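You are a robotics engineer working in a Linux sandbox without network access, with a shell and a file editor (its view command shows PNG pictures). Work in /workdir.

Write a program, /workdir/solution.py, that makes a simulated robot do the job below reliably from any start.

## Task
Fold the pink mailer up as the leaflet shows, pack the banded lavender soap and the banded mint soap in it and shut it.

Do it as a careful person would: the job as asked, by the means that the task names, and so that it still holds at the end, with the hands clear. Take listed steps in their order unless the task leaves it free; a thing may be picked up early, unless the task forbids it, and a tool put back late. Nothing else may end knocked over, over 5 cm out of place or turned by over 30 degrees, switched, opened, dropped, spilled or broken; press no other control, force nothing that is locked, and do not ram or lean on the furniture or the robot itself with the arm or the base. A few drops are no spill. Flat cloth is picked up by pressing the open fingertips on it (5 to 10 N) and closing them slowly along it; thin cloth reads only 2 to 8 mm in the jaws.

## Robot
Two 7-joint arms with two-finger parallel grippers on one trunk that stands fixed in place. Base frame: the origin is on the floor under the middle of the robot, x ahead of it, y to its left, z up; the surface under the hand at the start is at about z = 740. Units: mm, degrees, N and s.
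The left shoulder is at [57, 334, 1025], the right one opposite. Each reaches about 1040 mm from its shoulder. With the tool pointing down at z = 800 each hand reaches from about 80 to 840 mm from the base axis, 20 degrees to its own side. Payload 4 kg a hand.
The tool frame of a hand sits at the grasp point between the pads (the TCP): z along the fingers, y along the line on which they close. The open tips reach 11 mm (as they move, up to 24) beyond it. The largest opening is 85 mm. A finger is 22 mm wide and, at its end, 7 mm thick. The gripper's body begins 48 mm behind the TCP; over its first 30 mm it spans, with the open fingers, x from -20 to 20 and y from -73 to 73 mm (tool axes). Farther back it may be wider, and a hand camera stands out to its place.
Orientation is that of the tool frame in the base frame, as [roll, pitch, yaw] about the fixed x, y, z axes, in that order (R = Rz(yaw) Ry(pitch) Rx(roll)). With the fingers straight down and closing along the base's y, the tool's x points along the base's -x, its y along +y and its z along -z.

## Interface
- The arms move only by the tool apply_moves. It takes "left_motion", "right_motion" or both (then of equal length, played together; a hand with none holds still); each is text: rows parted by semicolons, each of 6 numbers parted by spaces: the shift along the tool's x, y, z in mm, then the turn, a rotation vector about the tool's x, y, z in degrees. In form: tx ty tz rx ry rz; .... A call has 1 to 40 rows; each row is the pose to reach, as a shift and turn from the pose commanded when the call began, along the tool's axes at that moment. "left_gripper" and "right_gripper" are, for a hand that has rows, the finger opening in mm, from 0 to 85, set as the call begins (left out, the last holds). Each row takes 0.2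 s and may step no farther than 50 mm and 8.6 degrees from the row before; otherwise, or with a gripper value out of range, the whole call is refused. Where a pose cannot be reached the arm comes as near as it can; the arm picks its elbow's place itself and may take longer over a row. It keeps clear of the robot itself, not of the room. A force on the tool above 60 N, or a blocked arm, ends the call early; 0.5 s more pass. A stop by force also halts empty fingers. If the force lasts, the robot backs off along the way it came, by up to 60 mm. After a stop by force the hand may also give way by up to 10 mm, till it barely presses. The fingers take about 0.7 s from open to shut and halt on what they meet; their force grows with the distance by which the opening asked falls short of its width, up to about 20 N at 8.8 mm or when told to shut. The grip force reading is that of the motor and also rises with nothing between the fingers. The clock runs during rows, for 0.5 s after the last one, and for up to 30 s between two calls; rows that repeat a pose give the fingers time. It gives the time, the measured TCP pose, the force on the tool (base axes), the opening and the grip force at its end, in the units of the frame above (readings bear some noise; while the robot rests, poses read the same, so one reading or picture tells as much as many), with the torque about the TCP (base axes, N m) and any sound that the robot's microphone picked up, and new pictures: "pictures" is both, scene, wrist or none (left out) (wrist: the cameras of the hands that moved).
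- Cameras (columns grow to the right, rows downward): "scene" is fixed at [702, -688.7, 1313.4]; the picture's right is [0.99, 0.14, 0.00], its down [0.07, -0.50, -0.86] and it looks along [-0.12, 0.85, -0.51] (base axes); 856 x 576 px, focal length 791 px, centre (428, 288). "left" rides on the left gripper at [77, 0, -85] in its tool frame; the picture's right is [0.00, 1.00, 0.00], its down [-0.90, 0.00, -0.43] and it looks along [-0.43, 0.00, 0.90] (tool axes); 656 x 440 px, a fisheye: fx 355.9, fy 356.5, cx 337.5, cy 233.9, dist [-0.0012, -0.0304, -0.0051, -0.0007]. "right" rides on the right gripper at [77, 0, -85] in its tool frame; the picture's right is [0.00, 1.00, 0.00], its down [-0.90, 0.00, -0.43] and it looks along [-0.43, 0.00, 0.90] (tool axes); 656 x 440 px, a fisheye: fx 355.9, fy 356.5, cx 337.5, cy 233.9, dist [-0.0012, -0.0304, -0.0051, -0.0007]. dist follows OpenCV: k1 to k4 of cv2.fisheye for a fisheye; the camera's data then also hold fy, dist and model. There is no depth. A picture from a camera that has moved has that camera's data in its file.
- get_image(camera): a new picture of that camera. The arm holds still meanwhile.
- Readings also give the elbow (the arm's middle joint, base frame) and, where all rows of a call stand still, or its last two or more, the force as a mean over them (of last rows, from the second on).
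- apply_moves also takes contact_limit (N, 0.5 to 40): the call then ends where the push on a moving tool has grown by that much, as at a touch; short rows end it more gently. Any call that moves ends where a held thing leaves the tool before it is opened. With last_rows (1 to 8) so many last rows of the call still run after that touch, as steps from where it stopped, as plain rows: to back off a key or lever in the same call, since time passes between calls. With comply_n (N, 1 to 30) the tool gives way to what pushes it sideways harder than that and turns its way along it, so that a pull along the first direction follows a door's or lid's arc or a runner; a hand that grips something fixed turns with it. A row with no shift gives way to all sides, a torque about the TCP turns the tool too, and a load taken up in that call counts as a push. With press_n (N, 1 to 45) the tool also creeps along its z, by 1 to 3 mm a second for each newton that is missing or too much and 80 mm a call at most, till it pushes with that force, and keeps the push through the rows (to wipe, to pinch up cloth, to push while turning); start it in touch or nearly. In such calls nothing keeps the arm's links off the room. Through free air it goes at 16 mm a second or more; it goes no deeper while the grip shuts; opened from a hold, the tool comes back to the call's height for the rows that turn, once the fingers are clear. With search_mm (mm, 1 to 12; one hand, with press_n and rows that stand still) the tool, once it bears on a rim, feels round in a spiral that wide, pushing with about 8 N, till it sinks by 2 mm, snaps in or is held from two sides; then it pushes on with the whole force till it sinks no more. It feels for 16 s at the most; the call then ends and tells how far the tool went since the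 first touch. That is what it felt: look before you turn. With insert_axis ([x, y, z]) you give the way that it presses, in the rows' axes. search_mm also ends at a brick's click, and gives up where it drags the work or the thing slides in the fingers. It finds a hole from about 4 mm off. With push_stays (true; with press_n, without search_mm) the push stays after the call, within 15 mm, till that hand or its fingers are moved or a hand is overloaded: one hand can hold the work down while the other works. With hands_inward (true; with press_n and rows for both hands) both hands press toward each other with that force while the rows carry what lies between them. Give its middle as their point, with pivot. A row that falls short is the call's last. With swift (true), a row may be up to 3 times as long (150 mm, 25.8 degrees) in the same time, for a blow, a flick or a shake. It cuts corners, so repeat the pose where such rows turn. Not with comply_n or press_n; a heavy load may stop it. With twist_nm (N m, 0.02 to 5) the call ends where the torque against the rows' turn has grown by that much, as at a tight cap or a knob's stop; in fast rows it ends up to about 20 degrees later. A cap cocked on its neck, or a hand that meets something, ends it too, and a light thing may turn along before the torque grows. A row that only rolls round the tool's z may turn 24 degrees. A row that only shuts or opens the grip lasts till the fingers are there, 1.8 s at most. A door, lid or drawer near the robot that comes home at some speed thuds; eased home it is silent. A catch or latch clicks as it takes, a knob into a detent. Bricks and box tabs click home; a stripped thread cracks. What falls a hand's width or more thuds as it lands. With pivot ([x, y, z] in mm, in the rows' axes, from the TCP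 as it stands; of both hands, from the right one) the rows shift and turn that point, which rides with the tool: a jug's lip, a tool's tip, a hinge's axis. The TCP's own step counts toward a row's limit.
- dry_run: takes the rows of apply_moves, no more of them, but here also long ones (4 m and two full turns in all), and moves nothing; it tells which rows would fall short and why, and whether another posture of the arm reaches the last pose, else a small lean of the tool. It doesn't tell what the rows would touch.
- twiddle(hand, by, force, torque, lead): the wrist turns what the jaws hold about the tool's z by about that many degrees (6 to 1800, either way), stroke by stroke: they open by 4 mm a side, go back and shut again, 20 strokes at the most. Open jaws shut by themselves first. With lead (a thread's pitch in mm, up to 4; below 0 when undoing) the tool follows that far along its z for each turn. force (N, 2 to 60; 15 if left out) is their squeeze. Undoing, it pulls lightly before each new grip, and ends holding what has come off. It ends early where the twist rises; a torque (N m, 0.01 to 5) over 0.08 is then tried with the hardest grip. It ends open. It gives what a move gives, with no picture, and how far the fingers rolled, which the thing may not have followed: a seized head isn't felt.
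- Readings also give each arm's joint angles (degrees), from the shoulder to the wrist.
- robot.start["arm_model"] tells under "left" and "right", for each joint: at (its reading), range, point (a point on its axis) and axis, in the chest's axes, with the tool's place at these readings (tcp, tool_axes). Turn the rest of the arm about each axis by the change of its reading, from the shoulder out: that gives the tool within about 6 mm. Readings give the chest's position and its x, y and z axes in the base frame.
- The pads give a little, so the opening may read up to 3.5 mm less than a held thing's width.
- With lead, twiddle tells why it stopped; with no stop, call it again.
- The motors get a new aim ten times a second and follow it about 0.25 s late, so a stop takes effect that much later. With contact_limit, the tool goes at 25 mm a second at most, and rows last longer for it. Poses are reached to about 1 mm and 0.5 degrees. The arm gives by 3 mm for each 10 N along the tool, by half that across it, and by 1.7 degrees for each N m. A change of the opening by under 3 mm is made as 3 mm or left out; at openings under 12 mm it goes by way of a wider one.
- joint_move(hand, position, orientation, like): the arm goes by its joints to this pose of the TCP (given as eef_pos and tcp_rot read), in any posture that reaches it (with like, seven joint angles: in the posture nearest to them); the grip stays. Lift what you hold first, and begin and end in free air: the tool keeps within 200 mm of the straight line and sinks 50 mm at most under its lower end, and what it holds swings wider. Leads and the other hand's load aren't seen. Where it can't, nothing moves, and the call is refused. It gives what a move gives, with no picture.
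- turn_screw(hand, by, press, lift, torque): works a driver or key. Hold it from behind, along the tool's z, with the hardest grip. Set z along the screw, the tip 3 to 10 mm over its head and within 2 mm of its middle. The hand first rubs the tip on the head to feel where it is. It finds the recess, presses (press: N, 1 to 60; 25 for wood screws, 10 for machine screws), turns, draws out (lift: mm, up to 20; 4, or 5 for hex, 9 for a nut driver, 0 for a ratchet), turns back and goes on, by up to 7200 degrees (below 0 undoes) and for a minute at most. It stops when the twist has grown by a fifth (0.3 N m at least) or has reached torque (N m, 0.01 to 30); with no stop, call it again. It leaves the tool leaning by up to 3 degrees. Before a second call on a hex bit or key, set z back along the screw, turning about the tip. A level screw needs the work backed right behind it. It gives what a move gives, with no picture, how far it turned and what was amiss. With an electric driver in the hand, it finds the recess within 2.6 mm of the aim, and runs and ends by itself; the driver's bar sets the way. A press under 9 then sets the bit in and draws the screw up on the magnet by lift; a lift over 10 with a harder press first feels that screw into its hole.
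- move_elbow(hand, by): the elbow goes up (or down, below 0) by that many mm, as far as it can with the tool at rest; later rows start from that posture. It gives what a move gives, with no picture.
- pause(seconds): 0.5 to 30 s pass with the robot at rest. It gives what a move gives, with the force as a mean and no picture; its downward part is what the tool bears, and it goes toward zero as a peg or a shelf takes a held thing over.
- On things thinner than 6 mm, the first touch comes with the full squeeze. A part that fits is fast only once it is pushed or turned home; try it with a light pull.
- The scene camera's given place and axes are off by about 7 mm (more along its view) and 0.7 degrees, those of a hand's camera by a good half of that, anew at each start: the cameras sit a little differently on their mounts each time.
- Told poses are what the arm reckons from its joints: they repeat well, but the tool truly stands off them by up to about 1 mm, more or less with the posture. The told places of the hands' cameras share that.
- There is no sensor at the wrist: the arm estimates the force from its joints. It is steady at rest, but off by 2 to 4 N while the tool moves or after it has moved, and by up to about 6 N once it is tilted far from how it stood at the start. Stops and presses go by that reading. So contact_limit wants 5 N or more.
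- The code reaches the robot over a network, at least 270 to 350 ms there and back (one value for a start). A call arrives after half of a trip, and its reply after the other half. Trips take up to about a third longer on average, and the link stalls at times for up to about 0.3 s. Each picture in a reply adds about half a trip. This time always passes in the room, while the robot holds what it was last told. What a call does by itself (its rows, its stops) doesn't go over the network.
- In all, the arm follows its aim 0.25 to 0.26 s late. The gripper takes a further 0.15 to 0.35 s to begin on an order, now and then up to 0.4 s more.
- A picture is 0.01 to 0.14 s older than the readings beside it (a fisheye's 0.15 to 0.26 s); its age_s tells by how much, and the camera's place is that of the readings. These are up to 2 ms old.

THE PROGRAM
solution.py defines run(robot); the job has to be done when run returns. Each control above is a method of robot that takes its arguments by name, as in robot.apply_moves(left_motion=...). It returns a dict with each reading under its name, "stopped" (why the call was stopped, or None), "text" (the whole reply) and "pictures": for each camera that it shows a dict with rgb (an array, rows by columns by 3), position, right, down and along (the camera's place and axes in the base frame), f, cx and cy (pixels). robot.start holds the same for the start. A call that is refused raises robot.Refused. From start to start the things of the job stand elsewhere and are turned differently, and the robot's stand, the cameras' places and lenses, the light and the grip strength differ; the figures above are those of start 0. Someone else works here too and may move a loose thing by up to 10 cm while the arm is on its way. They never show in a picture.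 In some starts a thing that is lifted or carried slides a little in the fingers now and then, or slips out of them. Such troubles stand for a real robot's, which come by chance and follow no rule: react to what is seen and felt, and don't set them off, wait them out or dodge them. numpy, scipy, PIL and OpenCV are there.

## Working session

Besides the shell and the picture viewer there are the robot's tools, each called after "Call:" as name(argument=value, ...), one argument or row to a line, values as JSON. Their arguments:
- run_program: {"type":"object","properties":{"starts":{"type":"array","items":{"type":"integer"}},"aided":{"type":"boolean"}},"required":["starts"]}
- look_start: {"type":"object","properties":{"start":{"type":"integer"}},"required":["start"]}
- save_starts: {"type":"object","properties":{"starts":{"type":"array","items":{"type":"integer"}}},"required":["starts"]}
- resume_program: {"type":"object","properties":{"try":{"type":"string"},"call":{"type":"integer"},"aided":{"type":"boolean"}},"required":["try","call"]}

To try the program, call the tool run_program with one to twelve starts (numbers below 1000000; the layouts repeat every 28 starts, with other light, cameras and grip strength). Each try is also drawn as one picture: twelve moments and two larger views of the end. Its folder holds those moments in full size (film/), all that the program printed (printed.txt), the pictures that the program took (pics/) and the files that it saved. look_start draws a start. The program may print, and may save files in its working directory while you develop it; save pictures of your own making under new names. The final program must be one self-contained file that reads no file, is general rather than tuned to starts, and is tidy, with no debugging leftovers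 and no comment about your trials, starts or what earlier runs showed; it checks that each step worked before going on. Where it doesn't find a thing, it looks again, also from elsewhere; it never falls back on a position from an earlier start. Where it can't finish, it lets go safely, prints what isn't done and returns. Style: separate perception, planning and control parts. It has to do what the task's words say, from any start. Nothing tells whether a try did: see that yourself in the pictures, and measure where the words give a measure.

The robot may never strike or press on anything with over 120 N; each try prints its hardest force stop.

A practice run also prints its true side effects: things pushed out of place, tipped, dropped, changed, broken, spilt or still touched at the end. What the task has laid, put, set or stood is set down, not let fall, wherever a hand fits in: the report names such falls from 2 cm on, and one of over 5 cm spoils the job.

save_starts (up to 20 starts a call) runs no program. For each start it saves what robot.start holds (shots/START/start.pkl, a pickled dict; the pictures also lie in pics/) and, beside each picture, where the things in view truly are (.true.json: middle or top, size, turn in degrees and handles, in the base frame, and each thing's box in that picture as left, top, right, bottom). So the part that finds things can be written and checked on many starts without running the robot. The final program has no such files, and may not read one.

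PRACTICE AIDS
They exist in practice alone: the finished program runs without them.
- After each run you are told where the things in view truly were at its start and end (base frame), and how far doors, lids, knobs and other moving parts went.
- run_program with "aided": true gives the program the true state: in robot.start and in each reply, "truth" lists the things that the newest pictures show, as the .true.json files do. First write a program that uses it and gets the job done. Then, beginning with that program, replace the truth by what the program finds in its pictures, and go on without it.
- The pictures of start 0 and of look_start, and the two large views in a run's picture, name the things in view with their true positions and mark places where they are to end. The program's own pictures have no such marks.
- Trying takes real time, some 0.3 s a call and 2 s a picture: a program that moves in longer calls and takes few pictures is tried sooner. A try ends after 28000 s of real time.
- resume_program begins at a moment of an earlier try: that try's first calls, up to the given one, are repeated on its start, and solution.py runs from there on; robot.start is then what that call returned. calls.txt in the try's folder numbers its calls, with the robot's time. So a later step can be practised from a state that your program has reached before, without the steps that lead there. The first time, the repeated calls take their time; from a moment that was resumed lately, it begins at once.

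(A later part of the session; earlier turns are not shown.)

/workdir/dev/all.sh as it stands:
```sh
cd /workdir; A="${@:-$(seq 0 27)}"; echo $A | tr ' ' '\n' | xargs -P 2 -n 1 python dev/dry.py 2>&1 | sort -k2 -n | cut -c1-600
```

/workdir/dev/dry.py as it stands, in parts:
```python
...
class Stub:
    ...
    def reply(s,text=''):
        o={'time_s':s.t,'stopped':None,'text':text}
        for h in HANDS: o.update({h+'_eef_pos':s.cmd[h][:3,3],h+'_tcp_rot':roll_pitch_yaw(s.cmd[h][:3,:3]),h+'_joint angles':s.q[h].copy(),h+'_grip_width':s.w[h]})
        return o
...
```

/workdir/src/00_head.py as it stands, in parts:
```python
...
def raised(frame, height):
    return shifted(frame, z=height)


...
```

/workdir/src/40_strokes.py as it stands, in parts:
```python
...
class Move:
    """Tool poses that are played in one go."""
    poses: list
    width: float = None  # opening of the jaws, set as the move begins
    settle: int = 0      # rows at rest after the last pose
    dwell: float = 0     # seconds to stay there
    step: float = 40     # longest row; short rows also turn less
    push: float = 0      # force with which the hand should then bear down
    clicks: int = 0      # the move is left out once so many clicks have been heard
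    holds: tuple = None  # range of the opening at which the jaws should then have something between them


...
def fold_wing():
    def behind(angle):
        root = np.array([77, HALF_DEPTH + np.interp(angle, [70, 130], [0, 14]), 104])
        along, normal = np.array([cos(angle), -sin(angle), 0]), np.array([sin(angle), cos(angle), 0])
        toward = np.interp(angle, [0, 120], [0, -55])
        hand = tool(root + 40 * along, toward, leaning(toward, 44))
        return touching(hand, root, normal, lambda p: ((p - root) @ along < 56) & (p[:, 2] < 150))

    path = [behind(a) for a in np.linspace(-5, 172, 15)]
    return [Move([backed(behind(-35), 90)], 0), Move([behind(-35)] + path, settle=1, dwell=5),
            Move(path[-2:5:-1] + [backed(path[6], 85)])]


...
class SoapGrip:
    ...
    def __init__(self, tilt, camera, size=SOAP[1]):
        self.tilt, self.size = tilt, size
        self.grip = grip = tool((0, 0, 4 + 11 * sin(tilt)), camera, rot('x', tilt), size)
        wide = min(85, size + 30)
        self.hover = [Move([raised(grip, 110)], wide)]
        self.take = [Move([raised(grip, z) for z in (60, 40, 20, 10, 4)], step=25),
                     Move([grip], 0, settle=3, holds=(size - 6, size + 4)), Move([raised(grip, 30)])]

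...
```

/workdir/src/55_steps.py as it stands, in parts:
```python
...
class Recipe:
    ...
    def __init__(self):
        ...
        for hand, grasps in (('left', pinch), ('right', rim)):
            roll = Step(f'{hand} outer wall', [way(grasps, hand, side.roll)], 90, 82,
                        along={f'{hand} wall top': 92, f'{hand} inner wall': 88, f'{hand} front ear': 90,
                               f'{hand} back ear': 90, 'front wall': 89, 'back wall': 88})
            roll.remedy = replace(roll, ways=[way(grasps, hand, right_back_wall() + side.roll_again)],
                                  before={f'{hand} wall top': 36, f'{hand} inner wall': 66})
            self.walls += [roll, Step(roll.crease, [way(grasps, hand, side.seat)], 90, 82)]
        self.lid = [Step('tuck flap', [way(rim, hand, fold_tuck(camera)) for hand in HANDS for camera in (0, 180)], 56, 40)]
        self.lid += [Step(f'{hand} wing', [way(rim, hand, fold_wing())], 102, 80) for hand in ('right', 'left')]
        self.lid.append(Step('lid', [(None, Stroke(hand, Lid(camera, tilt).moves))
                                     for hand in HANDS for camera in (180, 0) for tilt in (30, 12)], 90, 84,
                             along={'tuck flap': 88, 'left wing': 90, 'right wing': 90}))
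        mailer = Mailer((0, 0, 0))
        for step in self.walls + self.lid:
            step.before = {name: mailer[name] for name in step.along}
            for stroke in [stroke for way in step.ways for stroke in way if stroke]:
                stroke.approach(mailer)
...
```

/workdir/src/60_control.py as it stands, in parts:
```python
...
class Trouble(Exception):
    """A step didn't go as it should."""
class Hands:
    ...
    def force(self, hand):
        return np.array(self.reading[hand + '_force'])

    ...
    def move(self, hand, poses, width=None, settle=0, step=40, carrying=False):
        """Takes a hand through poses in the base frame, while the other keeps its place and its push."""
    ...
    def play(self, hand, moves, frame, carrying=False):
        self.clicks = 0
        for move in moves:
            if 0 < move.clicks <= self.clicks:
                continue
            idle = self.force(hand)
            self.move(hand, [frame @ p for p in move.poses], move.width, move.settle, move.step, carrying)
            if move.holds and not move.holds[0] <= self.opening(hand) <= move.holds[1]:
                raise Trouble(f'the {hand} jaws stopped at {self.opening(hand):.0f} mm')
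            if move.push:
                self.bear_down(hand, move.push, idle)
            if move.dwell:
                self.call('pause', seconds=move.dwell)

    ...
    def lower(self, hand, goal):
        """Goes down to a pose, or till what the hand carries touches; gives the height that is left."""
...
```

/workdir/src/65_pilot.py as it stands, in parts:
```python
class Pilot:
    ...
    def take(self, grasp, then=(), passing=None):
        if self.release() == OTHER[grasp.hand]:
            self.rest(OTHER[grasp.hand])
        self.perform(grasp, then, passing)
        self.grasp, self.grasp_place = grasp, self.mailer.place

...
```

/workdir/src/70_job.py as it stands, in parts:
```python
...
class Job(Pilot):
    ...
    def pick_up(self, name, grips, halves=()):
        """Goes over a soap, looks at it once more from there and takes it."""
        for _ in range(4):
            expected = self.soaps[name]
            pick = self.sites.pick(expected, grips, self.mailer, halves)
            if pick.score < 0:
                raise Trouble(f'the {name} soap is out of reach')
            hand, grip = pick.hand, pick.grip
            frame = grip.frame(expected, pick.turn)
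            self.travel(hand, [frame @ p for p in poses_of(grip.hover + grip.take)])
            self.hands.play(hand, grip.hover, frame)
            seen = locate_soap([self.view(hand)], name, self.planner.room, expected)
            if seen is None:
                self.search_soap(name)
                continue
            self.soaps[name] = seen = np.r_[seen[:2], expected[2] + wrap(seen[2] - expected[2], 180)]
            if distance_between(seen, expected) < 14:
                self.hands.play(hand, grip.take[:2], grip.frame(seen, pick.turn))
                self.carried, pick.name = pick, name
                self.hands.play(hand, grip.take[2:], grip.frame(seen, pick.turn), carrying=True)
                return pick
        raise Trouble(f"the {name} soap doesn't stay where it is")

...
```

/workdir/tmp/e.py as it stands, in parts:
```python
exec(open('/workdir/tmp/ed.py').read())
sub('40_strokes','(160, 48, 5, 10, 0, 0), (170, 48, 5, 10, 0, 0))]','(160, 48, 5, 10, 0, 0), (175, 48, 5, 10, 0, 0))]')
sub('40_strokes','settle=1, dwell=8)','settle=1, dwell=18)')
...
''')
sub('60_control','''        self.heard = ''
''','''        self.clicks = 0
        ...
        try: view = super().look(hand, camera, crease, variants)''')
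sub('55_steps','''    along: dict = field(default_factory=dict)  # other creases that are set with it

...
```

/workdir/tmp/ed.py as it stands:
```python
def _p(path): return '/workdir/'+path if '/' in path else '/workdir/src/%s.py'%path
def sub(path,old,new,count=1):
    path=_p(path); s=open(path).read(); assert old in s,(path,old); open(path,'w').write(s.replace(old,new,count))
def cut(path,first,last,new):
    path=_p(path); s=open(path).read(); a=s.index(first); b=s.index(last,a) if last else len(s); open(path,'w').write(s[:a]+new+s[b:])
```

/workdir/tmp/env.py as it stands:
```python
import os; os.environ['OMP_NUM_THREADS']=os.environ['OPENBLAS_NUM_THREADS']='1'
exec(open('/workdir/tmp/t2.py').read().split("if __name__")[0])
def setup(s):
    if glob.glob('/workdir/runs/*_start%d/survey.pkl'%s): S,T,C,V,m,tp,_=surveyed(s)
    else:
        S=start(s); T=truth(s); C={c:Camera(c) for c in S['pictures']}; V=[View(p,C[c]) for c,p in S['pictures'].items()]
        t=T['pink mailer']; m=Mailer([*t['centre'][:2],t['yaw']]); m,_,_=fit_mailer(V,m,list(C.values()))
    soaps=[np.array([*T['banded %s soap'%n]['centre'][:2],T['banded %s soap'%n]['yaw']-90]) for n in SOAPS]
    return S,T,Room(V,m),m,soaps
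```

```bash
cd /workdir && cat > tmp/e1.py <<'EOF'
exec(open('/workdir/tmp/ed.py').read())
sub('40_strokes','np.linspace(-5, 172, 15)','np.linspace(-5, 166, 15)')
sub('55_steps','fold_wing())], 102, 80)','fold_wing())], 98, 80)')
sub('40_strokes','''    clicks: int = 0 ''','''    feels: bool = False  # the hand goes straight down to the last pose, and should meet nothing on the way
    clicks: int = 0 ''')
sub('40_strokes','''        self.take = [Move([raised(grip, z) for z in (60, 40, 20, 10, 4)], step=25),
                     Move([grip], 0, settle=3, holds=(size - 6, size + 4)), Move([raised(grip, 30)])]''','''        self.take = [Move([raised(grip, z) for z in (60, 40, 28)], step=25), Move([raised(grip, 2)], feels=True),
                     Move([grip], 0, settle=3, holds=(size - 6, size + 4))]
        self.lift = [Move([raised(grip, 30)])]''')
sub('60_control','''            idle = self.force(hand)
''','''            if move.feels:
                if self.lower(hand, frame @ move.poses[-1]) > 6:
                    raise Trouble(f'the {hand} hand met something on its way down')
                continue
            idle = self.force(hand)
''')
sub('70_job','grip.take[:2], grip.frame','grip.take, grip.frame')
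sub('70_job','grip.take[2:], grip.frame','grip.lift, grip.frame')
EOF
python tmp/e1.py && (time bash dev/all.sh) 2>&1 | cut -c1-420
```

```text
== 0 [562.  -2. -56.] sim 5 cpu 0 jm None:  ~~~~~~~~^^^^^^^^^^^^^^^^^^^^^^ /   File "/workdir/dev/dry.py", line 40, in perform /     super().perform(stroke,*a,**k) /     ~~~~~~~~~~~~~~~^^^^^^^^^^^^^^^ /   File "log.py", line 99, in perform /   File "/workdir/src/65_pilot.py", line 58, in perform /     self.hands.play(stroke.hand, stroke.moves, frame) /     ~~~~~~~~~~~~~~~^^^^^^^^^^^^^^^^^^^^^^^^^^^^^^^^^^ /   File "/
== 1 [ 580. -163.  -43.] sim 13 cpu 0 jm [1, 13]:  ~~~~~~~~~^^^^^^^^^^^^^^^^^^^^^^ /   File "/workdir/dev/dry.py", line 40, in perform /     super().perform(stroke,*a,**k) /     ~~~~~~~~~~~~~~~^^^^^^^^^^^^^^^ /   File "log.py", line 99, in perform /   File "/workdir/src/65_pilot.py", line 58, in perform /     self.hands.play(stroke.hand, stroke.moves, frame) /     ~~~~~~~~~~~~~~~^^^^^^^^^^^^^^^^^^^^^^^^^^^^^^^^^^ /  
== 2 [403. -71. -89.] sim 7 cpu 0 jm [1, 7]:  ~~~~~~~~^^^^^^^^^^^^^^^^^^^^^^ /   File "/workdir/dev/dry.py", line 40, in perform /     super().perform(stroke,*a,**k) /     ~~~~~~~~~~~~~~~^^^^^^^^^^^^^^^ /   File "log.py", line 99, in perform /   File "/workdir/src/65_pilot.py", line 58, in perform /     self.hands.play(stroke.hand, stroke.moves, frame) /     ~~~~~~~~~~~~~~~^^^^^^^^^^^^^^^^^^^^^^^^^^^^^^^^^^ /   File 
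== 3 [563.  -6. -39.] sim 7 cpu 0 jm [1, 7]:  ~~~~~~~~^^^^^^^^^^^^^^^^^^^^^^ /   File "/workdir/dev/dry.py", line 40, in perform /     super().perform(stroke,*a,**k) /     ~~~~~~~~~~~~~~~^^^^^^^^^^^^^^^ /   File "log.py", line 99, in perform /   File "/workdir/src/65_pilot.py", line 58, in perform /     self.hands.play(stroke.hand, stroke.moves, frame) /     ~~~~~~~~~~~~~~~^^^^^^^^^^^^^^^^^^^^^^^^^^^^^^^^^^ /   File 
== 4 [551. -48. -70.] sim 6 cpu 0 jm None:  ~~~~~~~~^^^^^^^^^^^^^^^^^^^^^^ /   File "/workdir/dev/dry.py", line 40, in perform /     super().perform(stroke,*a,**k) /     ~~~~~~~~~~~~~~~^^^^^^^^^^^^^^^ /   File "log.py", line 99, in perform /   File "/workdir/src/65_pilot.py", line 58, in perform /     self.hands.play(stroke.hand, stroke.moves, frame) /     ~~~~~~~~~~~~~~~^^^^^^^^^^^^^^^^^^^^^^^^^^^^^^^^^^ /   File "/
== 5 [555. -54. -60.] sim 5 cpu 0 jm None:  ~~~~~~~~^^^^^^^^^^^^^^^^^^^^^^ /   File "/workdir/dev/dry.py", line 40, in perform /     super().perform(stroke,*a,**k) /     ~~~~~~~~~~~~~~~^^^^^^^^^^^^^^^ /   File "log.py", line 99, in perform /   File "/workdir/src/65_pilot.py", line 58, in perform /     self.hands.play(stroke.hand, stroke.moves, frame) /     ~~~~~~~~~~~~~~~^^^^^^^^^^^^^^^^^^^^^^^^^^^^^^^^^^ /   File "/
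== 6 [576. -27. -58.] sim 5 cpu 0 jm None:  ~~~~~~~~^^^^^^^^^^^^^^^^^^^^^^ /   File "/workdir/dev/dry.py", line 40, in perform /     super().perform(stroke,*a,**k) /     ~~~~~~~~~~~~~~~^^^^^^^^^^^^^^^ /   File "log.py", line 99, in perform /   File "/workdir/src/65_pilot.py", line 58, in perform /     self.hands.play(stroke.hand, stroke.moves, frame) /     ~~~~~~~~~~~~~~~^^^^^^^^^^^^^^^^^^^^^^^^^^^^^^^^^^ /   File "/
== 7 [594. -66. -63.] sim 6 cpu 0 jm None:  ~~~~~~~~^^^^^^^^^^^^^^^^^^^^^^ /   File "/workdir/dev/dry.py", line 40, in perform /     super().perform(stroke,*a,**k) /     ~~~~~~~~~~~~~~~^^^^^^^^^^^^^^^ /   File "log.py", line 99, in perform /   File "/workdir/src/65_pilot.py", line 58, in perform /     self.hands.play(stroke.hand, stroke.moves, frame) /     ~~~~~~~~~~~~~~~^^^^^^^^^^^^^^^^^^^^^^^^^^^^^^^^^^ /   File "/
== 8 [434. -78. -86.] sim 6 cpu 0 jm None:  ~~~~~~~~^^^^^^^^^^^^^^^^^^^^^^ /   File "/workdir/dev/dry.py", line 40, in perform /     super().perform(stroke,*a,**k) /     ~~~~~~~~~~~~~~~^^^^^^^^^^^^^^^ /   File "log.py", line 99, in perform /   File "/workdir/src/65_pilot.py", line 58, in perform /     self.hands.play(stroke.hand, stroke.moves, frame) /     ~~~~~~~~~~~~~~~^^^^^^^^^^^^^^^^^^^^^^^^^^^^^^^^^^ /   File "/
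== 9 [ 356. -109.  -92.] sim 3 cpu 5 jm None:  ~~~~~~~~~^^^^^^^^^^^^^^^^^^^^^^ /   File "/workdir/dev/dry.py", line 40, in perform /     super().perform(stroke,*a,**k) /     ~~~~~~~~~~~~~~~^^^^^^^^^^^^^^^ /   File "log.py", line 99, in perform /   File "/workdir/src/65_pilot.py", line 58, in perform /     self.hands.play(stroke.hand, stroke.moves, frame) /     ~~~~~~~~~~~~~~~^^^^^^^^^^^^^^^^^^^^^^^^^^^^^^^^^^ /   Fil
== 10 [517.   7. -70.] sim 6 cpu 0 jm None:  ~~~~~~~~^^^^^^^^^^^^^^^^^^^^^^ /   File "/workdir/dev/dry.py", line 40, in perform /     super().perform(stroke,*a,**k) /     ~~~~~~~~~~~~~~~^^^^^^^^^^^^^^^ /   File "log.py", line 99, in perform /   File "/workdir/src/65_pilot.py", line 58, in perform /     self.hands.play(stroke.hand, stroke.moves, frame) /     ~~~~~~~~~~~~~~~^^^^^^^^^^^^^^^^^^^^^^^^^^^^^^^^^^ /   File "
== 11 [507. -96. -48.] sim 5 cpu 0 jm None:  ~~~~~~~~^^^^^^^^^^^^^^^^^^^^^^ /   File "/workdir/dev/dry.py", line 40, in perform /     super().perform(stroke,*a,**k) /     ~~~~~~~~~~~~~~~^^^^^^^^^^^^^^^ /   File "log.py", line 99, in perform /   File "/workdir/src/65_pilot.py", line 58, in perform /     self.hands.play(stroke.hand, stroke.moves, frame) /     ~~~~~~~~~~~~~~~^^^^^^^^^^^^^^^^^^^^^^^^^^^^^^^^^^ /   File "
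== 12 [ 617. -166.  -61.] sim 6 cpu 0 jm None:  ~~~~~~~~^^^^^^^^^^^^^^^^^^^^^^ /   File "/workdir/dev/dry.py", line 40, in perform /     super().perform(stroke,*a,**k) /     ~~~~~~~~~~~~~~~^^^^^^^^^^^^^^^ /   File "log.py", line 99, in perform /   File "/workdir/src/65_pilot.py", line 58, in perform /     self.hands.play(stroke.hand, stroke.moves, frame) /     ~~~~~~~~~~~~~~~^^^^^^^^^^^^^^^^^^^^^^^^^^^^^^^^^^ /   Fil
== 13 [579.  47. -24.] sim 15 cpu 0 jm [1, 15]:  ~~~~~~~~~^^^^^^^^^^^^^^^^^^^^^^ /   File "/workdir/dev/dry.py", line 40, in perform /     super().perform(stroke,*a,**k) /     ~~~~~~~~~~~~~~~^^^^^^^^^^^^^^^ /   File "log.py", line 99, in perform /   File "/workdir/src/65_pilot.py", line 58, in perform /     self.hands.play(stroke.hand, stroke.moves, frame) /     ~~~~~~~~~~~~~~~^^^^^^^^^^^^^^^^^^^^^^^^^^^^^^^^^^ /   F
== 14 [573.  11. -28.] sim 4 cpu 0 jm None:  ~~~~~~~~~^^^^^^^^^^^^^^^^^^^^^^ /   File "/workdir/dev/dry.py", line 40, in perform /     super().perform(stroke,*a,**k) /     ~~~~~~~~~~~~~~~^^^^^^^^^^^^^^^ /   File "log.py", line 99, in perform /   File "/workdir/src/65_pilot.py", line 58, in perform /     self.hands.play(stroke.hand, stroke.moves, frame) /     ~~~~~~~~~~~~~~~^^^^^^^^^^^^^^^^^^^^^^^^^^^^^^^^^^ /   File 
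== 15 [567.   9. -48.] sim 5 cpu 0 jm None:  ~~~~~~~~^^^^^^^^^^^^^^^^^^^^^^ /   File "/workdir/dev/dry.py", line 40, in perform /     super().perform(stroke,*a,**k) /     ~~~~~~~~~~~~~~~^^^^^^^^^^^^^^^ /   File "log.py", line 99, in perform /   File "/workdir/src/65_pilot.py", line 58, in perform /     self.hands.play(stroke.hand, stroke.moves, frame) /     ~~~~~~~~~~~~~~~^^^^^^^^^^^^^^^^^^^^^^^^^^^^^^^^^^ /   File "
== 16 [ 621. -134.  -40.] sim 13 cpu 0 jm [1, 13]:  ~~~~~~~~~^^^^^^^^^^^^^^^^^^^^^^ /   File "/workdir/dev/dry.py", line 40, in perform /     super().perform(stroke,*a,**k) /     ~~~~~~~~~~~~~~~^^^^^^^^^^^^^^^ /   File "log.py", line 99, in perform /   File "/workdir/src/65_pilot.py", line 58, in perform /     self.hands.play(stroke.hand, stroke.moves, frame) /     ~~~~~~~~~~~~~~~^^^^^^^^^^^^^^^^^^^^^^^^^^^^^^^^^^ / 
== 17 [593. -38. -40.] sim 7 cpu 0 jm None:  ~~~~~~~~~^^^^^^^^^^^^^^^^^^^^^^ /   File "/workdir/dev/dry.py", line 40, in perform /     super().perform(stroke,*a,**k) /     ~~~~~~~~~~~~~~~^^^^^^^^^^^^^^^ /   File "log.py", line 99, in perform /   File "/workdir/src/65_pilot.py", line 58, in perform /     self.hands.play(stroke.hand, stroke.moves, frame) /     ~~~~~~~~~~~~~~~^^^^^^^^^^^^^^^^^^^^^^^^^^^^^^^^^^ /   File 
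== 18 [564.  -1. -49.] sim 5 cpu 0 jm None:  ~~~~~~~~^^^^^^^^^^^^^^^^^^^^^^ /   File "/workdir/dev/dry.py", line 40, in perform /     super().perform(stroke,*a,**k) /     ~~~~~~~~~~~~~~~^^^^^^^^^^^^^^^ /   File "log.py", line 99, in perform /   File "/workdir/src/65_pilot.py", line 58, in perform /     self.hands.play(stroke.hand, stroke.moves, frame) /     ~~~~~~~~~~~~~~~^^^^^^^^^^^^^^^^^^^^^^^^^^^^^^^^^^ /   File "
== 19 [ 456. -588.  -44.] sim 7 cpu 12 jm None:   in clear_away /     self.set_aside(name, self.pick_up(name, self.recipe.fetching_grips), balls[0]) /                          ~~~~~~~~~~~~^^^^^^^^^^^^^^^^^^^^^^^^^^^^^^^^^^ /   File "log.py", line 96, in pick_up /   File "/workdir/src/70_job.py", line 163, in pick_up /     self.hands.play(hand, grip.hover, frame) /     ~~~~~~~~~~~~~~~^^^^^^^^^^^^^^^^^^^^^^^^^ /   File
== 20 [365. -92. -62.] sim 10 cpu 5 jm None:  , in clear_away /     self.set_aside(name, self.pick_up(name, self.recipe.fetching_grips), balls[0]) /                          ~~~~~~~~~~~~^^^^^^^^^^^^^^^^^^^^^^^^^^^^^^^^^^ /   File "log.py", line 96, in pick_up /   File "/workdir/src/70_job.py", line 163, in pick_up /     self.hands.play(hand, grip.hover, frame) /     ~~~~~~~~~~~~~~~^^^^^^^^^^^^^^^^^^^^^^^^^ /   File "
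== 21 [560. 365.   9.] sim 6 cpu 12 jm None:  , in clear_away /     self.set_aside(name, self.pick_up(name, self.recipe.fetching_grips), balls[0]) /                          ~~~~~~~~~~~~^^^^^^^^^^^^^^^^^^^^^^^^^^^^^^^^^^ /   File "log.py", line 96, in pick_up /   File "/workdir/src/70_job.py", line 163, in pick_up /     self.hands.play(hand, grip.hover, frame) /     ~~~~~~~~~~~~~~~^^^^^^^^^^^^^^^^^^^^^^^^^ /   File "
== 22 [385.  85. -85.] sim 6 cpu 0 jm [1, 6]:  ~~~~~~~~~^^^^^^^^^^^^^^^^^^^^^^ /   File "/workdir/dev/dry.py", line 40, in perform /     super().perform(stroke,*a,**k) /     ~~~~~~~~~~~~~~~^^^^^^^^^^^^^^^ /   File "log.py", line 99, in perform /   File "/workdir/src/65_pilot.py", line 58, in perform /     self.hands.play(stroke.hand, stroke.moves, frame) /     ~~~~~~~~~~~~~~~^^^^^^^^^^^^^^^^^^^^^^^^^^^^^^^^^^ /   Fil
== 23 [355. -14. -66.] sim 7 cpu 4 jm None:  , in clear_away /     self.set_aside(name, self.pick_up(name, self.recipe.fetching_grips), balls[0]) /                          ~~~~~~~~~~~~^^^^^^^^^^^^^^^^^^^^^^^^^^^^^^^^^^ /   File "log.py", line 96, in pick_up /   File "/workdir/src/70_job.py", line 163, in pick_up /     self.hands.play(hand, grip.hover, frame) /     ~~~~~~~~~~~~~~~^^^^^^^^^^^^^^^^^^^^^^^^^ /   File "/
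== 24 [674.  13. 103.] sim 8 cpu 26 jm None:  ~~~~~~~~^^^^^^^^^^^^^^^^^^^^^^ /   File "/workdir/dev/dry.py", line 40, in perform /     super().perform(stroke,*a,**k) /     ~~~~~~~~~~~~~~~^^^^^^^^^^^^^^^ /   File "log.py", line 99, in perform /   File "/workdir/src/65_pilot.py", line 58, in perform /     self.hands.play(stroke.hand, stroke.moves, frame) /     ~~~~~~~~~~~~~~~^^^^^^^^^^^^^^^^^^^^^^^^^^^^^^^^^^ /   File 
== 25 [518. -47. -66.] sim 6 cpu 0 jm None:  ~~~~~~~~^^^^^^^^^^^^^^^^^^^^^^ /   File "/workdir/dev/dry.py", line 40, in perform /     super().perform(stroke,*a,**k) /     ~~~~~~~~~~~~~~~^^^^^^^^^^^^^^^ /   File "log.py", line 99, in perform /   File "/workdir/src/65_pilot.py", line 58, in perform /     self.hands.play(stroke.hand, stroke.moves, frame) /     ~~~~~~~~~~~~~~~^^^^^^^^^^^^^^^^^^^^^^^^^^^^^^^^^^ /   File "
== 26 [ 404. -387.  -91.] sim 7 cpu 7 jm None:   in clear_away /     self.set_aside(name, self.pick_up(name, self.recipe.fetching_grips), balls[0]) /                          ~~~~~~~~~~~~^^^^^^^^^^^^^^^^^^^^^^^^^^^^^^^^^^ /   File "log.py", line 96, in pick_up /   File "/workdir/src/70_job.py", line 163, in pick_up /     self.hands.play(hand, grip.hover, frame) /     ~~~~~~~~~~~~~~~^^^^^^^^^^^^^^^^^^^^^^^^^ /   File 
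== 27 [ 604. -128.  -16.] sim 8 cpu 0 jm None:  ~~~~~~~~~^^^^^^^^^^^^^^^^^^^^^^ /   File "/workdir/dev/dry.py", line 40, in perform /     super().perform(stroke,*a,**k) /     ~~~~~~~~~~~~~~~^^^^^^^^^^^^^^^ /   File "log.py", line 99, in perform /   File "/workdir/src/65_pilot.py", line 58, in perform /     self.hands.play(stroke.hand, stroke.moves, frame) /     ~~~~~~~~~~~~~~~^^^^^^^^^^^^^^^^^^^^^^^^^^^^^^^^^^ /   Fi

real	1m14.623s
user	2m8.113s
sys	0m6.147s
```

```bash
cd /workdir && sed -i "s/h+'_grip_width':s.w\[h\]/h+'_grip_width':s.w[h],h+'_force':[0,0,0]/" dev/dry.py && python dev/dry.py 0 | cut -c1-400 && (time bash dev/all.sh) 2>&1 | cut -c1-520
```

```text
== 0 [562.  -2. -56.] sim 996 cpu 30 jm [37, 273]: l [562 -3 -53]>[520 -30 -100] l [523 -28 -102]>[520 -30 -90] pickm l t35 pickm l t8 ok
== 0 [562.  -2. -56.] sim 996 cpu 32 jm [37, 273]: l [562 -3 -53]>[520 -30 -100] l [523 -28 -102]>[520 -30 -90] pickm l t35 pickm l t8 ok
== 1 [ 580. -163.  -43.] sim 1033 cpu 35 jm [34, 239]: r [577 -156 -40]>[460 -60 -90] l [461 -60 -88]>[520 -120 -80] rtl1(r11 x2) rtl-2(r10 sw20) pickm r t50 pickm r t8 ok
== 2 [403. -71. -89.] sim 1057 cpu 46 jm [41, 293]: r [398 -67 -86]>[380 -0 -70] r [379  2 -69]>[420 -0 -70] pickl l t0 r [418  0 -70]>[520 210 -90] pickm r t8 ok
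== 3 [563.  -6. -39.] sim 1109 cpu 46 jm [30, 210]: pickl l t0 rtl-2(r9 sw20) l [573 -11 -38]>[480  90 -100] l [483  90 -104]>[480 90 -90] l [479 89 -93]>[540 -90 -70] rtl3(j9 x2) l [540 -90 -70]>[520 -0 -80] rtl1(sw20) pickm l t29 l [520 -0 -80]>[540 -30 -80] ok
== 4 [551. -48. -70.] sim 1118 cpu 41 jm [43, 317]: l [554 -49 -65]>[440 -30 -60] l [439 -30 -65]>[460  0 -80] l [461  1 -80]>[520 -90 -80] rtl2(a9 x2) pickm r t29 ok
== 5 [555. -54. -60.] sim 976 cpu 20 jm [33, 227]: l [551 -52 -60]>[500 -90 -90] !80r:j6=6 !81r:j6=6 l [500 -88 -91]>[540 -90 -80] pickm r t29 ok
== 6 [576. -27. -58.] sim 1052 cpu 20 jm [36, 272]: l [578 -18 -62]>[480  0 -90] l [481  4 -94]>[520 -0 -90] pickm r t35 s78 pickm r t8 ok
== 7 [594. -66. -63.] sim 1024 cpu 22 jm [32, 235]: pickl l t0 l [594 -62 -67]>[480  0 -90] l [479  2 -90]>[520 -0 -90] pickm r t29 ok
== 8 [434. -78. -86.] sim 995 cpu 17 jm [34, 249]: pickl l t0 l [427 -85 -87]>[520 30 -90] sc8 pickm r t8 ok
== 9 [ 356. -109.  -92.] sim 1264 cpu 39 jm [43, 329]: Pl [356 -108 -92]>[380 -90 -40] Pl [360 -115 -66]>[380 -90 -40] Pl [368 -106 -53]>[380 -90 -40] l [373 -96 -53]>[350 -73 -71] l [351 -72 -72]>[400 -0 -70] pickl l t0 r [398 -4 -66]>[480 180 -100] pickm r t8 ok
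== 10 [517.   7. -70.] sim 1086 cpu 39 jm [33, 287]: l [517  6 -72]>[460 30 -90] l [460 30 -94]>[500 -30 -80] rtl-0(j11 r10 sw26) l [500 -30 -80]>[520 -60 -80] rtl-1(r10 sw26) pickm r t29 ok
== 11 [507. -96. -48.] sim 1050 cpu 25 jm [36, 256]: r [509 -90 -46]>[520 -120 -100] l [519 -117 -99]>[520 -120 -70] rtl-4(j8 sw25 x2) l [520 -120 -70]>[520 -120 -80] pickm r t20 s78 pickm r t8 ok
== 12 [ 617. -166.  -61.] sim 1036 cpu 19 jm [41, 273]: l [618 -160 -62]>[500 -120 -90] l [497 -122 -92]>[520 -120 -80] pickm r t50 s78 pickm r t8 ok
== 13 [579.  47. -24.] sim 1026 cpu 20 jm [26, 175]: pickl l t0 l [583 44 -20]>[480  90 -100] l [485  91 -103]>[540 30 -90] pickm r t50 sc0 pickm r t8 ok
== 14 [573.  11. -28.] sim 1085 cpu 37 jm [26, 192]: pickl l t0 l [568 12 -29]>[440 90 -60] r [440 91 -57]>[480 30 -90] l [478 35 -93]>[540 -0 -80] rtl3( x2) rtl-1(r11 sw20) pickm l t50 pickm l t8 ok
== 15 [567.   9. -48.] sim 1124 cpu 49 jm [41, 285]: r [568  6 -43]>[500  0 -120] l [501  3 -123]>[520  0 -100] l [520  0 -99]>[640 -60 -60] rtl-0(r12 sw25 x2) rtl3(r12 sw23) l [640 -60 -60]>[520 30 -80] pickm l t35 s78 rtl2(r11 sw25) pickm l t8 sc12 l [520 30 -80]>[540 -30 -80] !414l:room=-1 ok
== 16 [ 621. -134.  -40.] sim 1107 cpu 37 jm [38, 279]: l [625 -128 -37]>[520 -90 -100] l [520 -90 -107]>[520 -90 -90] l [520 -88 -88]>[520 -90 -70] rtl-1(j6 x2) l [520 -90 -70]>[540 -90 -80] pickm r t35 s78 pickm r t8 ok
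== 17 [593. -38. -40.] sim 1089 cpu 39 jm [33, 243]: pickl l t0 rtl2(r10 sw26) l [595 -37 -42]>[480 -0 -90] l [474 -3 -86]>[520 -30 -80] pickm r t29 ok
== 18 [564.  -1. -49.] sim 1094 cpu 42 jm [33, 234]: r [567  1 -44]>[460  0 -60] pickl l t20 l [459  1 -55]>[460 30 -80] l [467 28 -74]>[520 -30 -80] rtl-7(r10 sw20 x2) rtl-3(r9 sw20) pickm r t29 sc9 ok
== 19 [ 456. -588.  -44.] sim 1099 cpu 33 jm [35, 299]: pickl r t0 Pr [455 -587 -44]>[413 -404 -77] r [411 -461 -64]>[380 -360 -90] r [383 -364 -81]>[480 -300 -90] pickl r t8 pickm r t29 sc8 !319r:j4=4 ok
== 20 [365. -92. -62.] sim 1079 cpu 19 jm [41, 284]: pickl l t0 rtl-2(r9 sw22) Pl [366 -92 -62]>[382 95 -49] rtl-11(t8 sw18 x2) r [380 42 -53]>[340 90 -80] r [340 88 -83]>[480 180 -100] pickm r t8 ok
== 21 [560. 365.   9.] sim 1262 cpu 36 jm [41, 337]: pickl l t0 Pl [558 363  9]>[452 332 -50] Pl [507 356 -21]>[415 332 -77] Pl [469 345 -54]>[400 330 -90] !78r:j4=2 !78r:mg=2 !80r:j4=2 !80r:mg=2 r [440 333 -75]>[400 330 -90] r [398 328 -91]>[440 330 -90] r [438 328 -83]>[460 330 -90] pickm l t35 pickm l t8 ok
== 22 [385.  85. -85.] sim 1070 cpu 14 jm [42, 296]: rtr3(sw20) pickl l t0 r [387 89 -92]>[500 150 -100] pickl l t0 rtl1(r11 sw20) rtl3(sw20) sc12 pickm r t8 ok
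== 23 [355. -14. -66.] sim 1127 cpu 12 jm [37, 251]: pickl l t0 Pl [356 -12 -66]>[365 169 -69] pickl l t0 rtl2(sw20 x2) Pl [361 110 -67]>[400 210 -70] Pl [387 178 -69]>[400 210 -70] r [395 203 -75]>[480 180 -100] rtl1(sw20) pickm r t8 ok
== 24 [674.  13. 103.] sim 1143 cpu 38 jm [46, 321]: Pr [674 11 103]>[625 -64 48] Pl [625 -21 75]>[579 -86 25] Pl [600 -85 50]>[552 -104  -6] l [565 -121  18]>[530 -115 -23] r [530 -115 -23]>[500 -60 -90] l [501 -63 -87]>[540 -60 -100] pickm r t50 sc2 pickm r t8 ok
== 25 [518. -47. -66.] sim 918 cpu 5 jm [24, 206]: l [522 -47 -59]>[540 -0 -80] pickm r t29 ok
== 26 [ 404. -387.  -91.] sim 1079 cpu 24 jm [31, 260]: pickl r t0 Pr [405 -385 -91]>[400 -270 -60] l [411 -303 -73]>[380 -360 -90] l [384 -360 -87]>[480 -300 -90] pickl r t8 pickm r t29 sc8 !315r:j4=4 ok
== 27 [ 604. -128.  -16.] sim 1042 cpu 18 jm [37, 265]: l [603 -127 -14]>[526 -108 -65] l [523 -106 -69]>[560 -150 -90] pickm r t50 pickm r t8 ok

real	7m30.090s
user	13m58.101s
sys	0m32.689s
```

```bash
cd /workdir && ./mk && python -c "import ast;ast.parse(open('solution.py').read())" && cp -r src keep/src_067
```

```text
(no output)
```

Call:
run_program(
  starts=[327,311],
  aided=true,
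)

```text
start 327: the program ran to its end; ended at 831 s after 302 calls; force stops 0; side effects: none; picture: runs/067_start327/film.png
truly, at the start (base frame, mm): pink mailer middle [455.0, -587.0, 741.0], turned -44.0 degrees; banded lavender soap middle [605.0, -272.0, 749.0], turned 54.0 degrees; pink mailer inside top [457.0, -584.0, 743.0], turned -44.0 degrees; banded mint soap middle [695.0, -720.0, 749.0], turned 105.0 degrees; pink mailer back wall middle [515.0, -524.0, 741.0], turned to -0.0 degrees (shut 90.0, open 0.0); pink mailer front wall middle [395.0, -648.0, 741.0], turned to 0.0 degrees (shut 90.0, open 0.0); pink mailer right outer wall middle [542.0, -671.0, 741.0], turned to -0.0 degrees (shut 90.0, open 0.0); pink mailer right back ear middle [592.0, -601.0, 741.0], turned to 0.0 degrees (shut 90.0, open 0.0); pink mailer left outer wall middle [368.0, -502.0, 741.0], turned to -0.0 degrees (shut 90.0, open 0.0); pink mailer left back ear middle [436.0, -450.0, 741.0], turned to 0.0 degrees (shut 90.0, open 0.0); pink mailer right front ear middle [474.0, -723.0, 741.0], turned to -0.0 degrees (shut 90.0, open 0.0); pink mailer right wall top middle [567.0, -696.0, 741.0], turned to 0.0 degrees (shut 90.0, open 0.0); pink mailer lid middle [574.0, -463.0, 741.0], turned to -0.0 degrees (shut 90.0, open 0.0); pink mailer left front ear middle [317.0, -572.0, 741.0], turned to -0.0 degrees (shut 90.0, open 0.0); pink mailer left wall top middle [342.0, -477.0, 741.0], turned to 0.0 degrees (shut 90.0, open 0.0); pink mailer right lid wing middle [647.0, -534.0, 741.0], turned to 0.0 degrees (shut 90.0, open 0.0)
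truly, at the end (base frame, mm): pink mailer middle [385.0, -356.0, 741.0], turned -87.0 degrees; banded lavender soap middle [723.0, -259.0, 749.0], turned 5.0 degrees; pink mailer inside top [389.0, -356.0, 743.0], turned -87.0 degrees; banded mint soap middle [695.0, -720.0, 749.0], turned 105.0 degrees; pink mailer right lid wing middle [442.0, -455.0, 859.0], turned to 0.1 degrees (shut 90.0, open 0.0); pink mailer tuck flap middle [435.0, -354.0, 940.0], turned to -1.2 degrees (shut 90.0, open 0.0); pink mailer right front ear middle [355.0, -447.0, 775.0], turned to 78.8 degrees (shut 90.0, open 0.0); pink mailer right inner wall middle [394.0, -548.0, 743.0], turned to 0.5 degrees (shut 90.0, open 0.0); pink mailer right wall top middle [393.0, -513.0, 742.0], turned to -0.0 degrees (shut 90.0, open 0.0)
truly, parts that move: pink mailer back wall turns from 90 (shut) to 0 (open) degrees: -0 at the start, -0 to 159.9 on the way, 90.8 at the end; pink mailer front wall turns from 90 (shut) to 0 (open) degrees: 0 at the start, 0 to 146.1 on the way, 82.7 at the end; pink mailer right outer wall turns from 90 (shut) to 0 (open) degrees: -0 at the start, -0 to 0.6 on the way, 0.6 at the end; pink mailer right back ear turns from 90 (shut) to 0 (open) degrees: 0 at the start, -70.3 to 147.1 on the way, 83.4 at the end; pink mailer left outer wall turns from 90 (shut) to 0 (open) degrees: -0 at the start, -0 to 90.4 on the way, 50.4 at the end; pink mailer left back ear turns from 90 (shut) to 0 (open) degrees: 0 at the start, -70.3 to 152.8 on the way, 88.7 at the end; pink mailer right front ear turns from 90 (shut) to 0 (open) degrees: -0 at the start, -26.1 to 137.6 on the way, 78.8 at the end; pink mailer right wall top turns from 90 (shut) to 0 (open) degrees: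 0 at the start, -0.9 to 0.5 on the way, -0 at the end
.6 -6.3  0.3]
[18 47s] front wall: pick l r t0 s50 sc14 w50 G30r H[-2  2  8]>[-2  2 13]/9x1 L37l e(2.1 -0.5 -0.1) slidePr [ 456. -589.  -44.]>[ 413. -405.  -77.] L43r e(2.5 0.7 0.2) G43l H[-2  3 11]>[-1  1 26]/32x3 L52r e(2.7 1.2 0.2) S52r L61r FW=39 e(2.5 0.1 -0.4)
[61 153s] front wall: G62l H[-2  4  8]>[-2  3 23]/25x2 L70r e(2.5 0.5 0.3) S70r L79r FW=82 e(2.6 0.9 0.3)
[79 186s] back wall: G81r L91l e(1.5 1.0 0.4) slider [ 424. -423.  -73.]>[ 380. -360.  -90.] L96l e(1.4 1.4 0.1) FW77/90 G99l H[-3  7 19]>[-2  2 32]/32x3 L110r e(2.8 2.0 0.1) S110r L122r BW=26 e(2.2 2.5 -0.3)
[122 328s] back wall: G124r H[-2  2 22]>[-2  3 30]/15x1 L132l e(0.5 2.1 -0.4) STOP[133] stopped in row 3 (right hand): the held thing left the tool; the comma G134r H[-3  4 28]>[-2  2 29]/12x1 L141l e(0.6 2.3 -0.5) S141l L150l BW=98 e(1.8 1.8 -0.3)
[150 415s] right back ear: STOP[151] stopped in row 3 (right hand): the held thing left the tool; the comma G153l L162r e(2.0 2.4 0.1) FW72/90 S162r L173r RBE=81 e(2.3 2.4 0.2)
[173 491s] right front ear: S173r L182r RFE=81 e(1.2 1.6 0.3)
[182 517s] left back ear: G185r L195l e(2.0 2.2 -0.5) S195l L206l LBE=82 e(2.4 2.1 -0.6)
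[206 596s] left front ear: S206l L216l LFE=82 e(2.4 1.2 0.4)
[216 629s] back wall: S216l L225l BW=90 e(2.9 1.2 -0.6)
[225 654s] left outer wall: S225l STOP[231] stopped in row 10 (left hand): the held thing left the tool; the comma
Trouble in folding the left outer wall: the left jaws stopped at 20 mm
Trouble in folding the left outer wall: the left hand fell short of a pose
[242 692s] left outer wall: L246l LOW=50 e(2.9 0.7 -0.5) FW76/83 LWT31/55 LIW66/41 G246r L255l e(2.4 1.9 -0.3) FW75/90 LWT26/55 LIW67/41 S255l STOP[263] stopped in row 6 (left hand): the held thing left the tool; the comman
Trouble in folding the left outer wall: the left jaws stopped at 18 mm
[270 752s] left outer wall: L274l LOW=51 e(2.9 1.0 0.4) LWT21/56 LIW69/44 G274r L283l e(3.6 1.1 -0.2) FW76/90 LWT18/56 LIW73/44 S283l L298l LOW=50 e(3.3 1.9 -0.2) LWT33/55 LIW68/58
Trouble in folding the left outer wall: it stands at 50 degrees
[298 818s] taking the hands away:
Not done: folding the left outer wall, folding the right outer wall, packing the lavender soap, packing the mint soap, folding the tuck flap, folding the right wing, folding the left wing, folding the lid
FW83 BW91 L1 TF-1 LOW50 LWT55 LIW58 LFE82 LBE89 LW-1 ROW1 RWT-0 RIW0 RFE79 RBE83 RW0
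calls 302 sim 831 real 1683 {'apply_moves': [215, 622], 'joint_move': [23, 170], 'pause': [6, 42]}

start 311: the program ran to its end; ended at 1153 s after 429 calls; force stops 0; side effects: none; picture: runs/067_start311/film.png
truly, at the start (base frame, mm): pink mailer middle [570.0, -5.0, 741.0], turned -39.0 degrees; banded lavender soap middle [510.0, 286.0, 749.0], turned 166.0 degrees; pink mailer inside top [573.0, -2.0, 743.0], turned -39.0 degrees; banded mint soap middle [800.0, -71.0, 749.0], turned -35.0 degrees; pink mailer left back ear middle [539.0, 129.0, 741.0], turned to 0.0 degrees (shut 90.0, open 0.0); pink mailer left lid wing middle [599.0, 191.0, 741.0], turned to 0.0 degrees (shut 90.0, open 0.0); pink mailer left inner wall middle [421.0, 115.0, 741.0], turned to 0.0 degrees (shut 90.0, open 0.0); pink mailer left wall top middle [448.0, 93.0, 741.0], turned to 0.0 degrees (shut 90.0, open 0.0); pink mailer left outer wall middle [476.0, 70.0, 741.0], turned to -0.0 degrees (shut 90.0, open 0.0); pink mailer back wall middle [625.0, 62.0, 741.0], turned to -0.0 degrees (shut 90.0, open 0.0); pink mailer lid middle [678.0, 128.0, 741.0], turned to -0.0 degrees (shut 90.0, open 0.0); pink mailer left front ear middle [432.0, -4.0, 741.0], turned to -0.0 degrees (shut 90.0, open 0.0); pink mailer tuck flap middle [729.0, 192.0, 741.0], turned to -0.0 degrees (shut 90.0, open 0.0); pink mailer front wall middle [517.0, -73.0, 741.0], turned to 0.0 degrees (shut 90.0, open 0.0); leaflet middle [821.0, 317.0, 873.0], turned -43.0 degrees; pink mailer right lid wing middle [757.0, 65.0, 741.0], turned to 0.0 degrees (shut 90.0, open 0.0)
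truly, at the end (base frame, mm): 
truly, parts that move: pink mailer left back ear turns from 90 (shut) to 0 (open) degrees: 0 at the start, -72.5 to 147.9 on the way, 89.5 at the end; pink mailer left lid wing turns from 90 (shut) to 0 (open) degrees: 0 at the start, -7.5 to 172 on the way, 101.3 at the end; pink mailer left inner wall turns from 90 (shut) to 0 (open) degrees: 0 at the start, 0 to 110.2 on the way, 86.8 at the end; pink mailer left wall top turns from 90 (shut) to 0 (open) degrees: 0 at the start, -1 to 99 on the way, 92.5 at the end; pink mailer left outer wall turns from 90 (shut) to 0 (open) degrees: -0 at the start, -0.1 to 90.4 on the way, 89.6 at the end; pink mailer back wall turns from 90 (shut) to 0 (open) degrees: -0 at the start, -0 to 160.6 on the way, 91.1 at the end; pink mailer lid turns from 90 (shut) to 0 (open) degrees: -0 at the start, -6.4 to 90.8 on the way, 90.8 at the end; pink mailer left front ear turns from 90 (shut) to 0 (open) degrees: -0 at the start, -22.2 to 142.2 on the way, 89.9 at the end
0.3) FW75/90 S124r L135r RBE=81 e(2.0 -0.3 -0.5)
[135 374s] right front ear: S135r L145r RFE=83 e(0.1 -0.7 -0.4)
[145 406s] left back ear: G148r L157l e(1.1 0.4 -0.5) S157l L168l LBE=83 e(0.1 0.3 -0.5)
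[168 473s] left front ear: S168l L178l LFE=80 e(0.6 -0.2 -0.4)
[178 506s] back wall: S178l L189l BW=92 e(-0.1 -0.1 -0.5)
[189 537s] left outer wall: pick l l t0 s50 sc14 w50 G203r L211l e(0.2 0.1 0.2) S211l STOP[218] stopped in row 10 (left hand): the held thing left the tool; the comma L230l LOW=87 e(0.8 -0.5 -0.4) LWT93/78 LIW88/101
[230 633s] left outer wall: S230l heard:click, click L239l LOW=87 e(0.8 -0.6 -0.5)
[239 657s] right outer wall: G242l H[-6 -1 19]>[-2  0 25]/13x2 L253r e(1.9 -0.0 -0.2) RFE88/80 S253r STOP[260] stopped in row 10 (right hand): the held thing left the tool; the comm L272r ROW=87 e(0.8 -0.2 -0.0) RWT93/80 RIW88/99
[272 742s] right outer wall: G274l H[-2  1 20]>[-2  2 22]/11x1 heard:click, click L282r e(0.8 -0.8 -0.3) RWT94/80 RIW88/99 S282r L293r ROW=87 e(1.1 -0.3 -0.3)
[293 785s] packing the lavender soap: STOP[294] stopped in row 2 (left hand): the held thing left the tool; the comman pick l l t8 s50 sc14 w50 STOP[309] stopped in row 18 (left hand): the force on the tool changed by as muc L315l e(1.1 0.3 -0.2)
[315 838s] packing the mint soap: pick m l t29 s50 sc14 w50 L332l e(0.8 0.2 -0.2) LWT100/93
[332 877s] tuck flap: G332r H[-1 -3 17]>[-2 -2 24]/14x2 L341l e(0.6 -0.5 -0.2) LWT101/93 S341l L355l TF=58 e(0.4 -0.0 -0.2) LWT100/93
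[355 938s] right wing: STOP[356] stopped in row 2 (right hand): the held thing left the tool; the comma G359l H[-4  2 16]>[-2  1 23]/14x2 L370r e(-0.3 -0.1 0.1) LWT101/93 S370r L381r RW=98 e(0.3 -1.1 -0.2) LWT102/93 LBE97/90
[381 1019s] left wing: STOP[382] stopped in row 2 (left hand): the held thing left the tool; the comman G385r H[-5 -2 16]>[-3 -2 24]/13x2 L396l e(0.6 -0.4 -0.1) LWT102/93 LBE97/90 S396l L407l LW=99 e(1.3 -0.0 -0.3) LWT102/93 LBE98/90
[407 1098s] lid: STOP[408] stopped in row 2 (right hand): the held thing left the tool; the comma L413l e(1.2 0.0 -0.3) LWT102/93 LBE98/90 S413l STOP[419] stopped in row 5 (left hand): the held thing left the tool; the comman L427l L=88 e(-0.2 0.4 -0.4) LWT103/92 LBE99/90 LW90/101 RW90/101
[427 1142s] taking the hands away:
The mailer is folded, packed and shut.
FW89 BW91 L91 TF89 LOW90 LWT92 LIW87 LFE90 LBE90 LW101 ROW90 RWT93 RIW86 RFE90 RBE90 RW101
calls 429 sim 1153 real 2503 {'apply_moves': [317, 924], 'joint_move': [24, 166], 'pause': [10, 72]}
```

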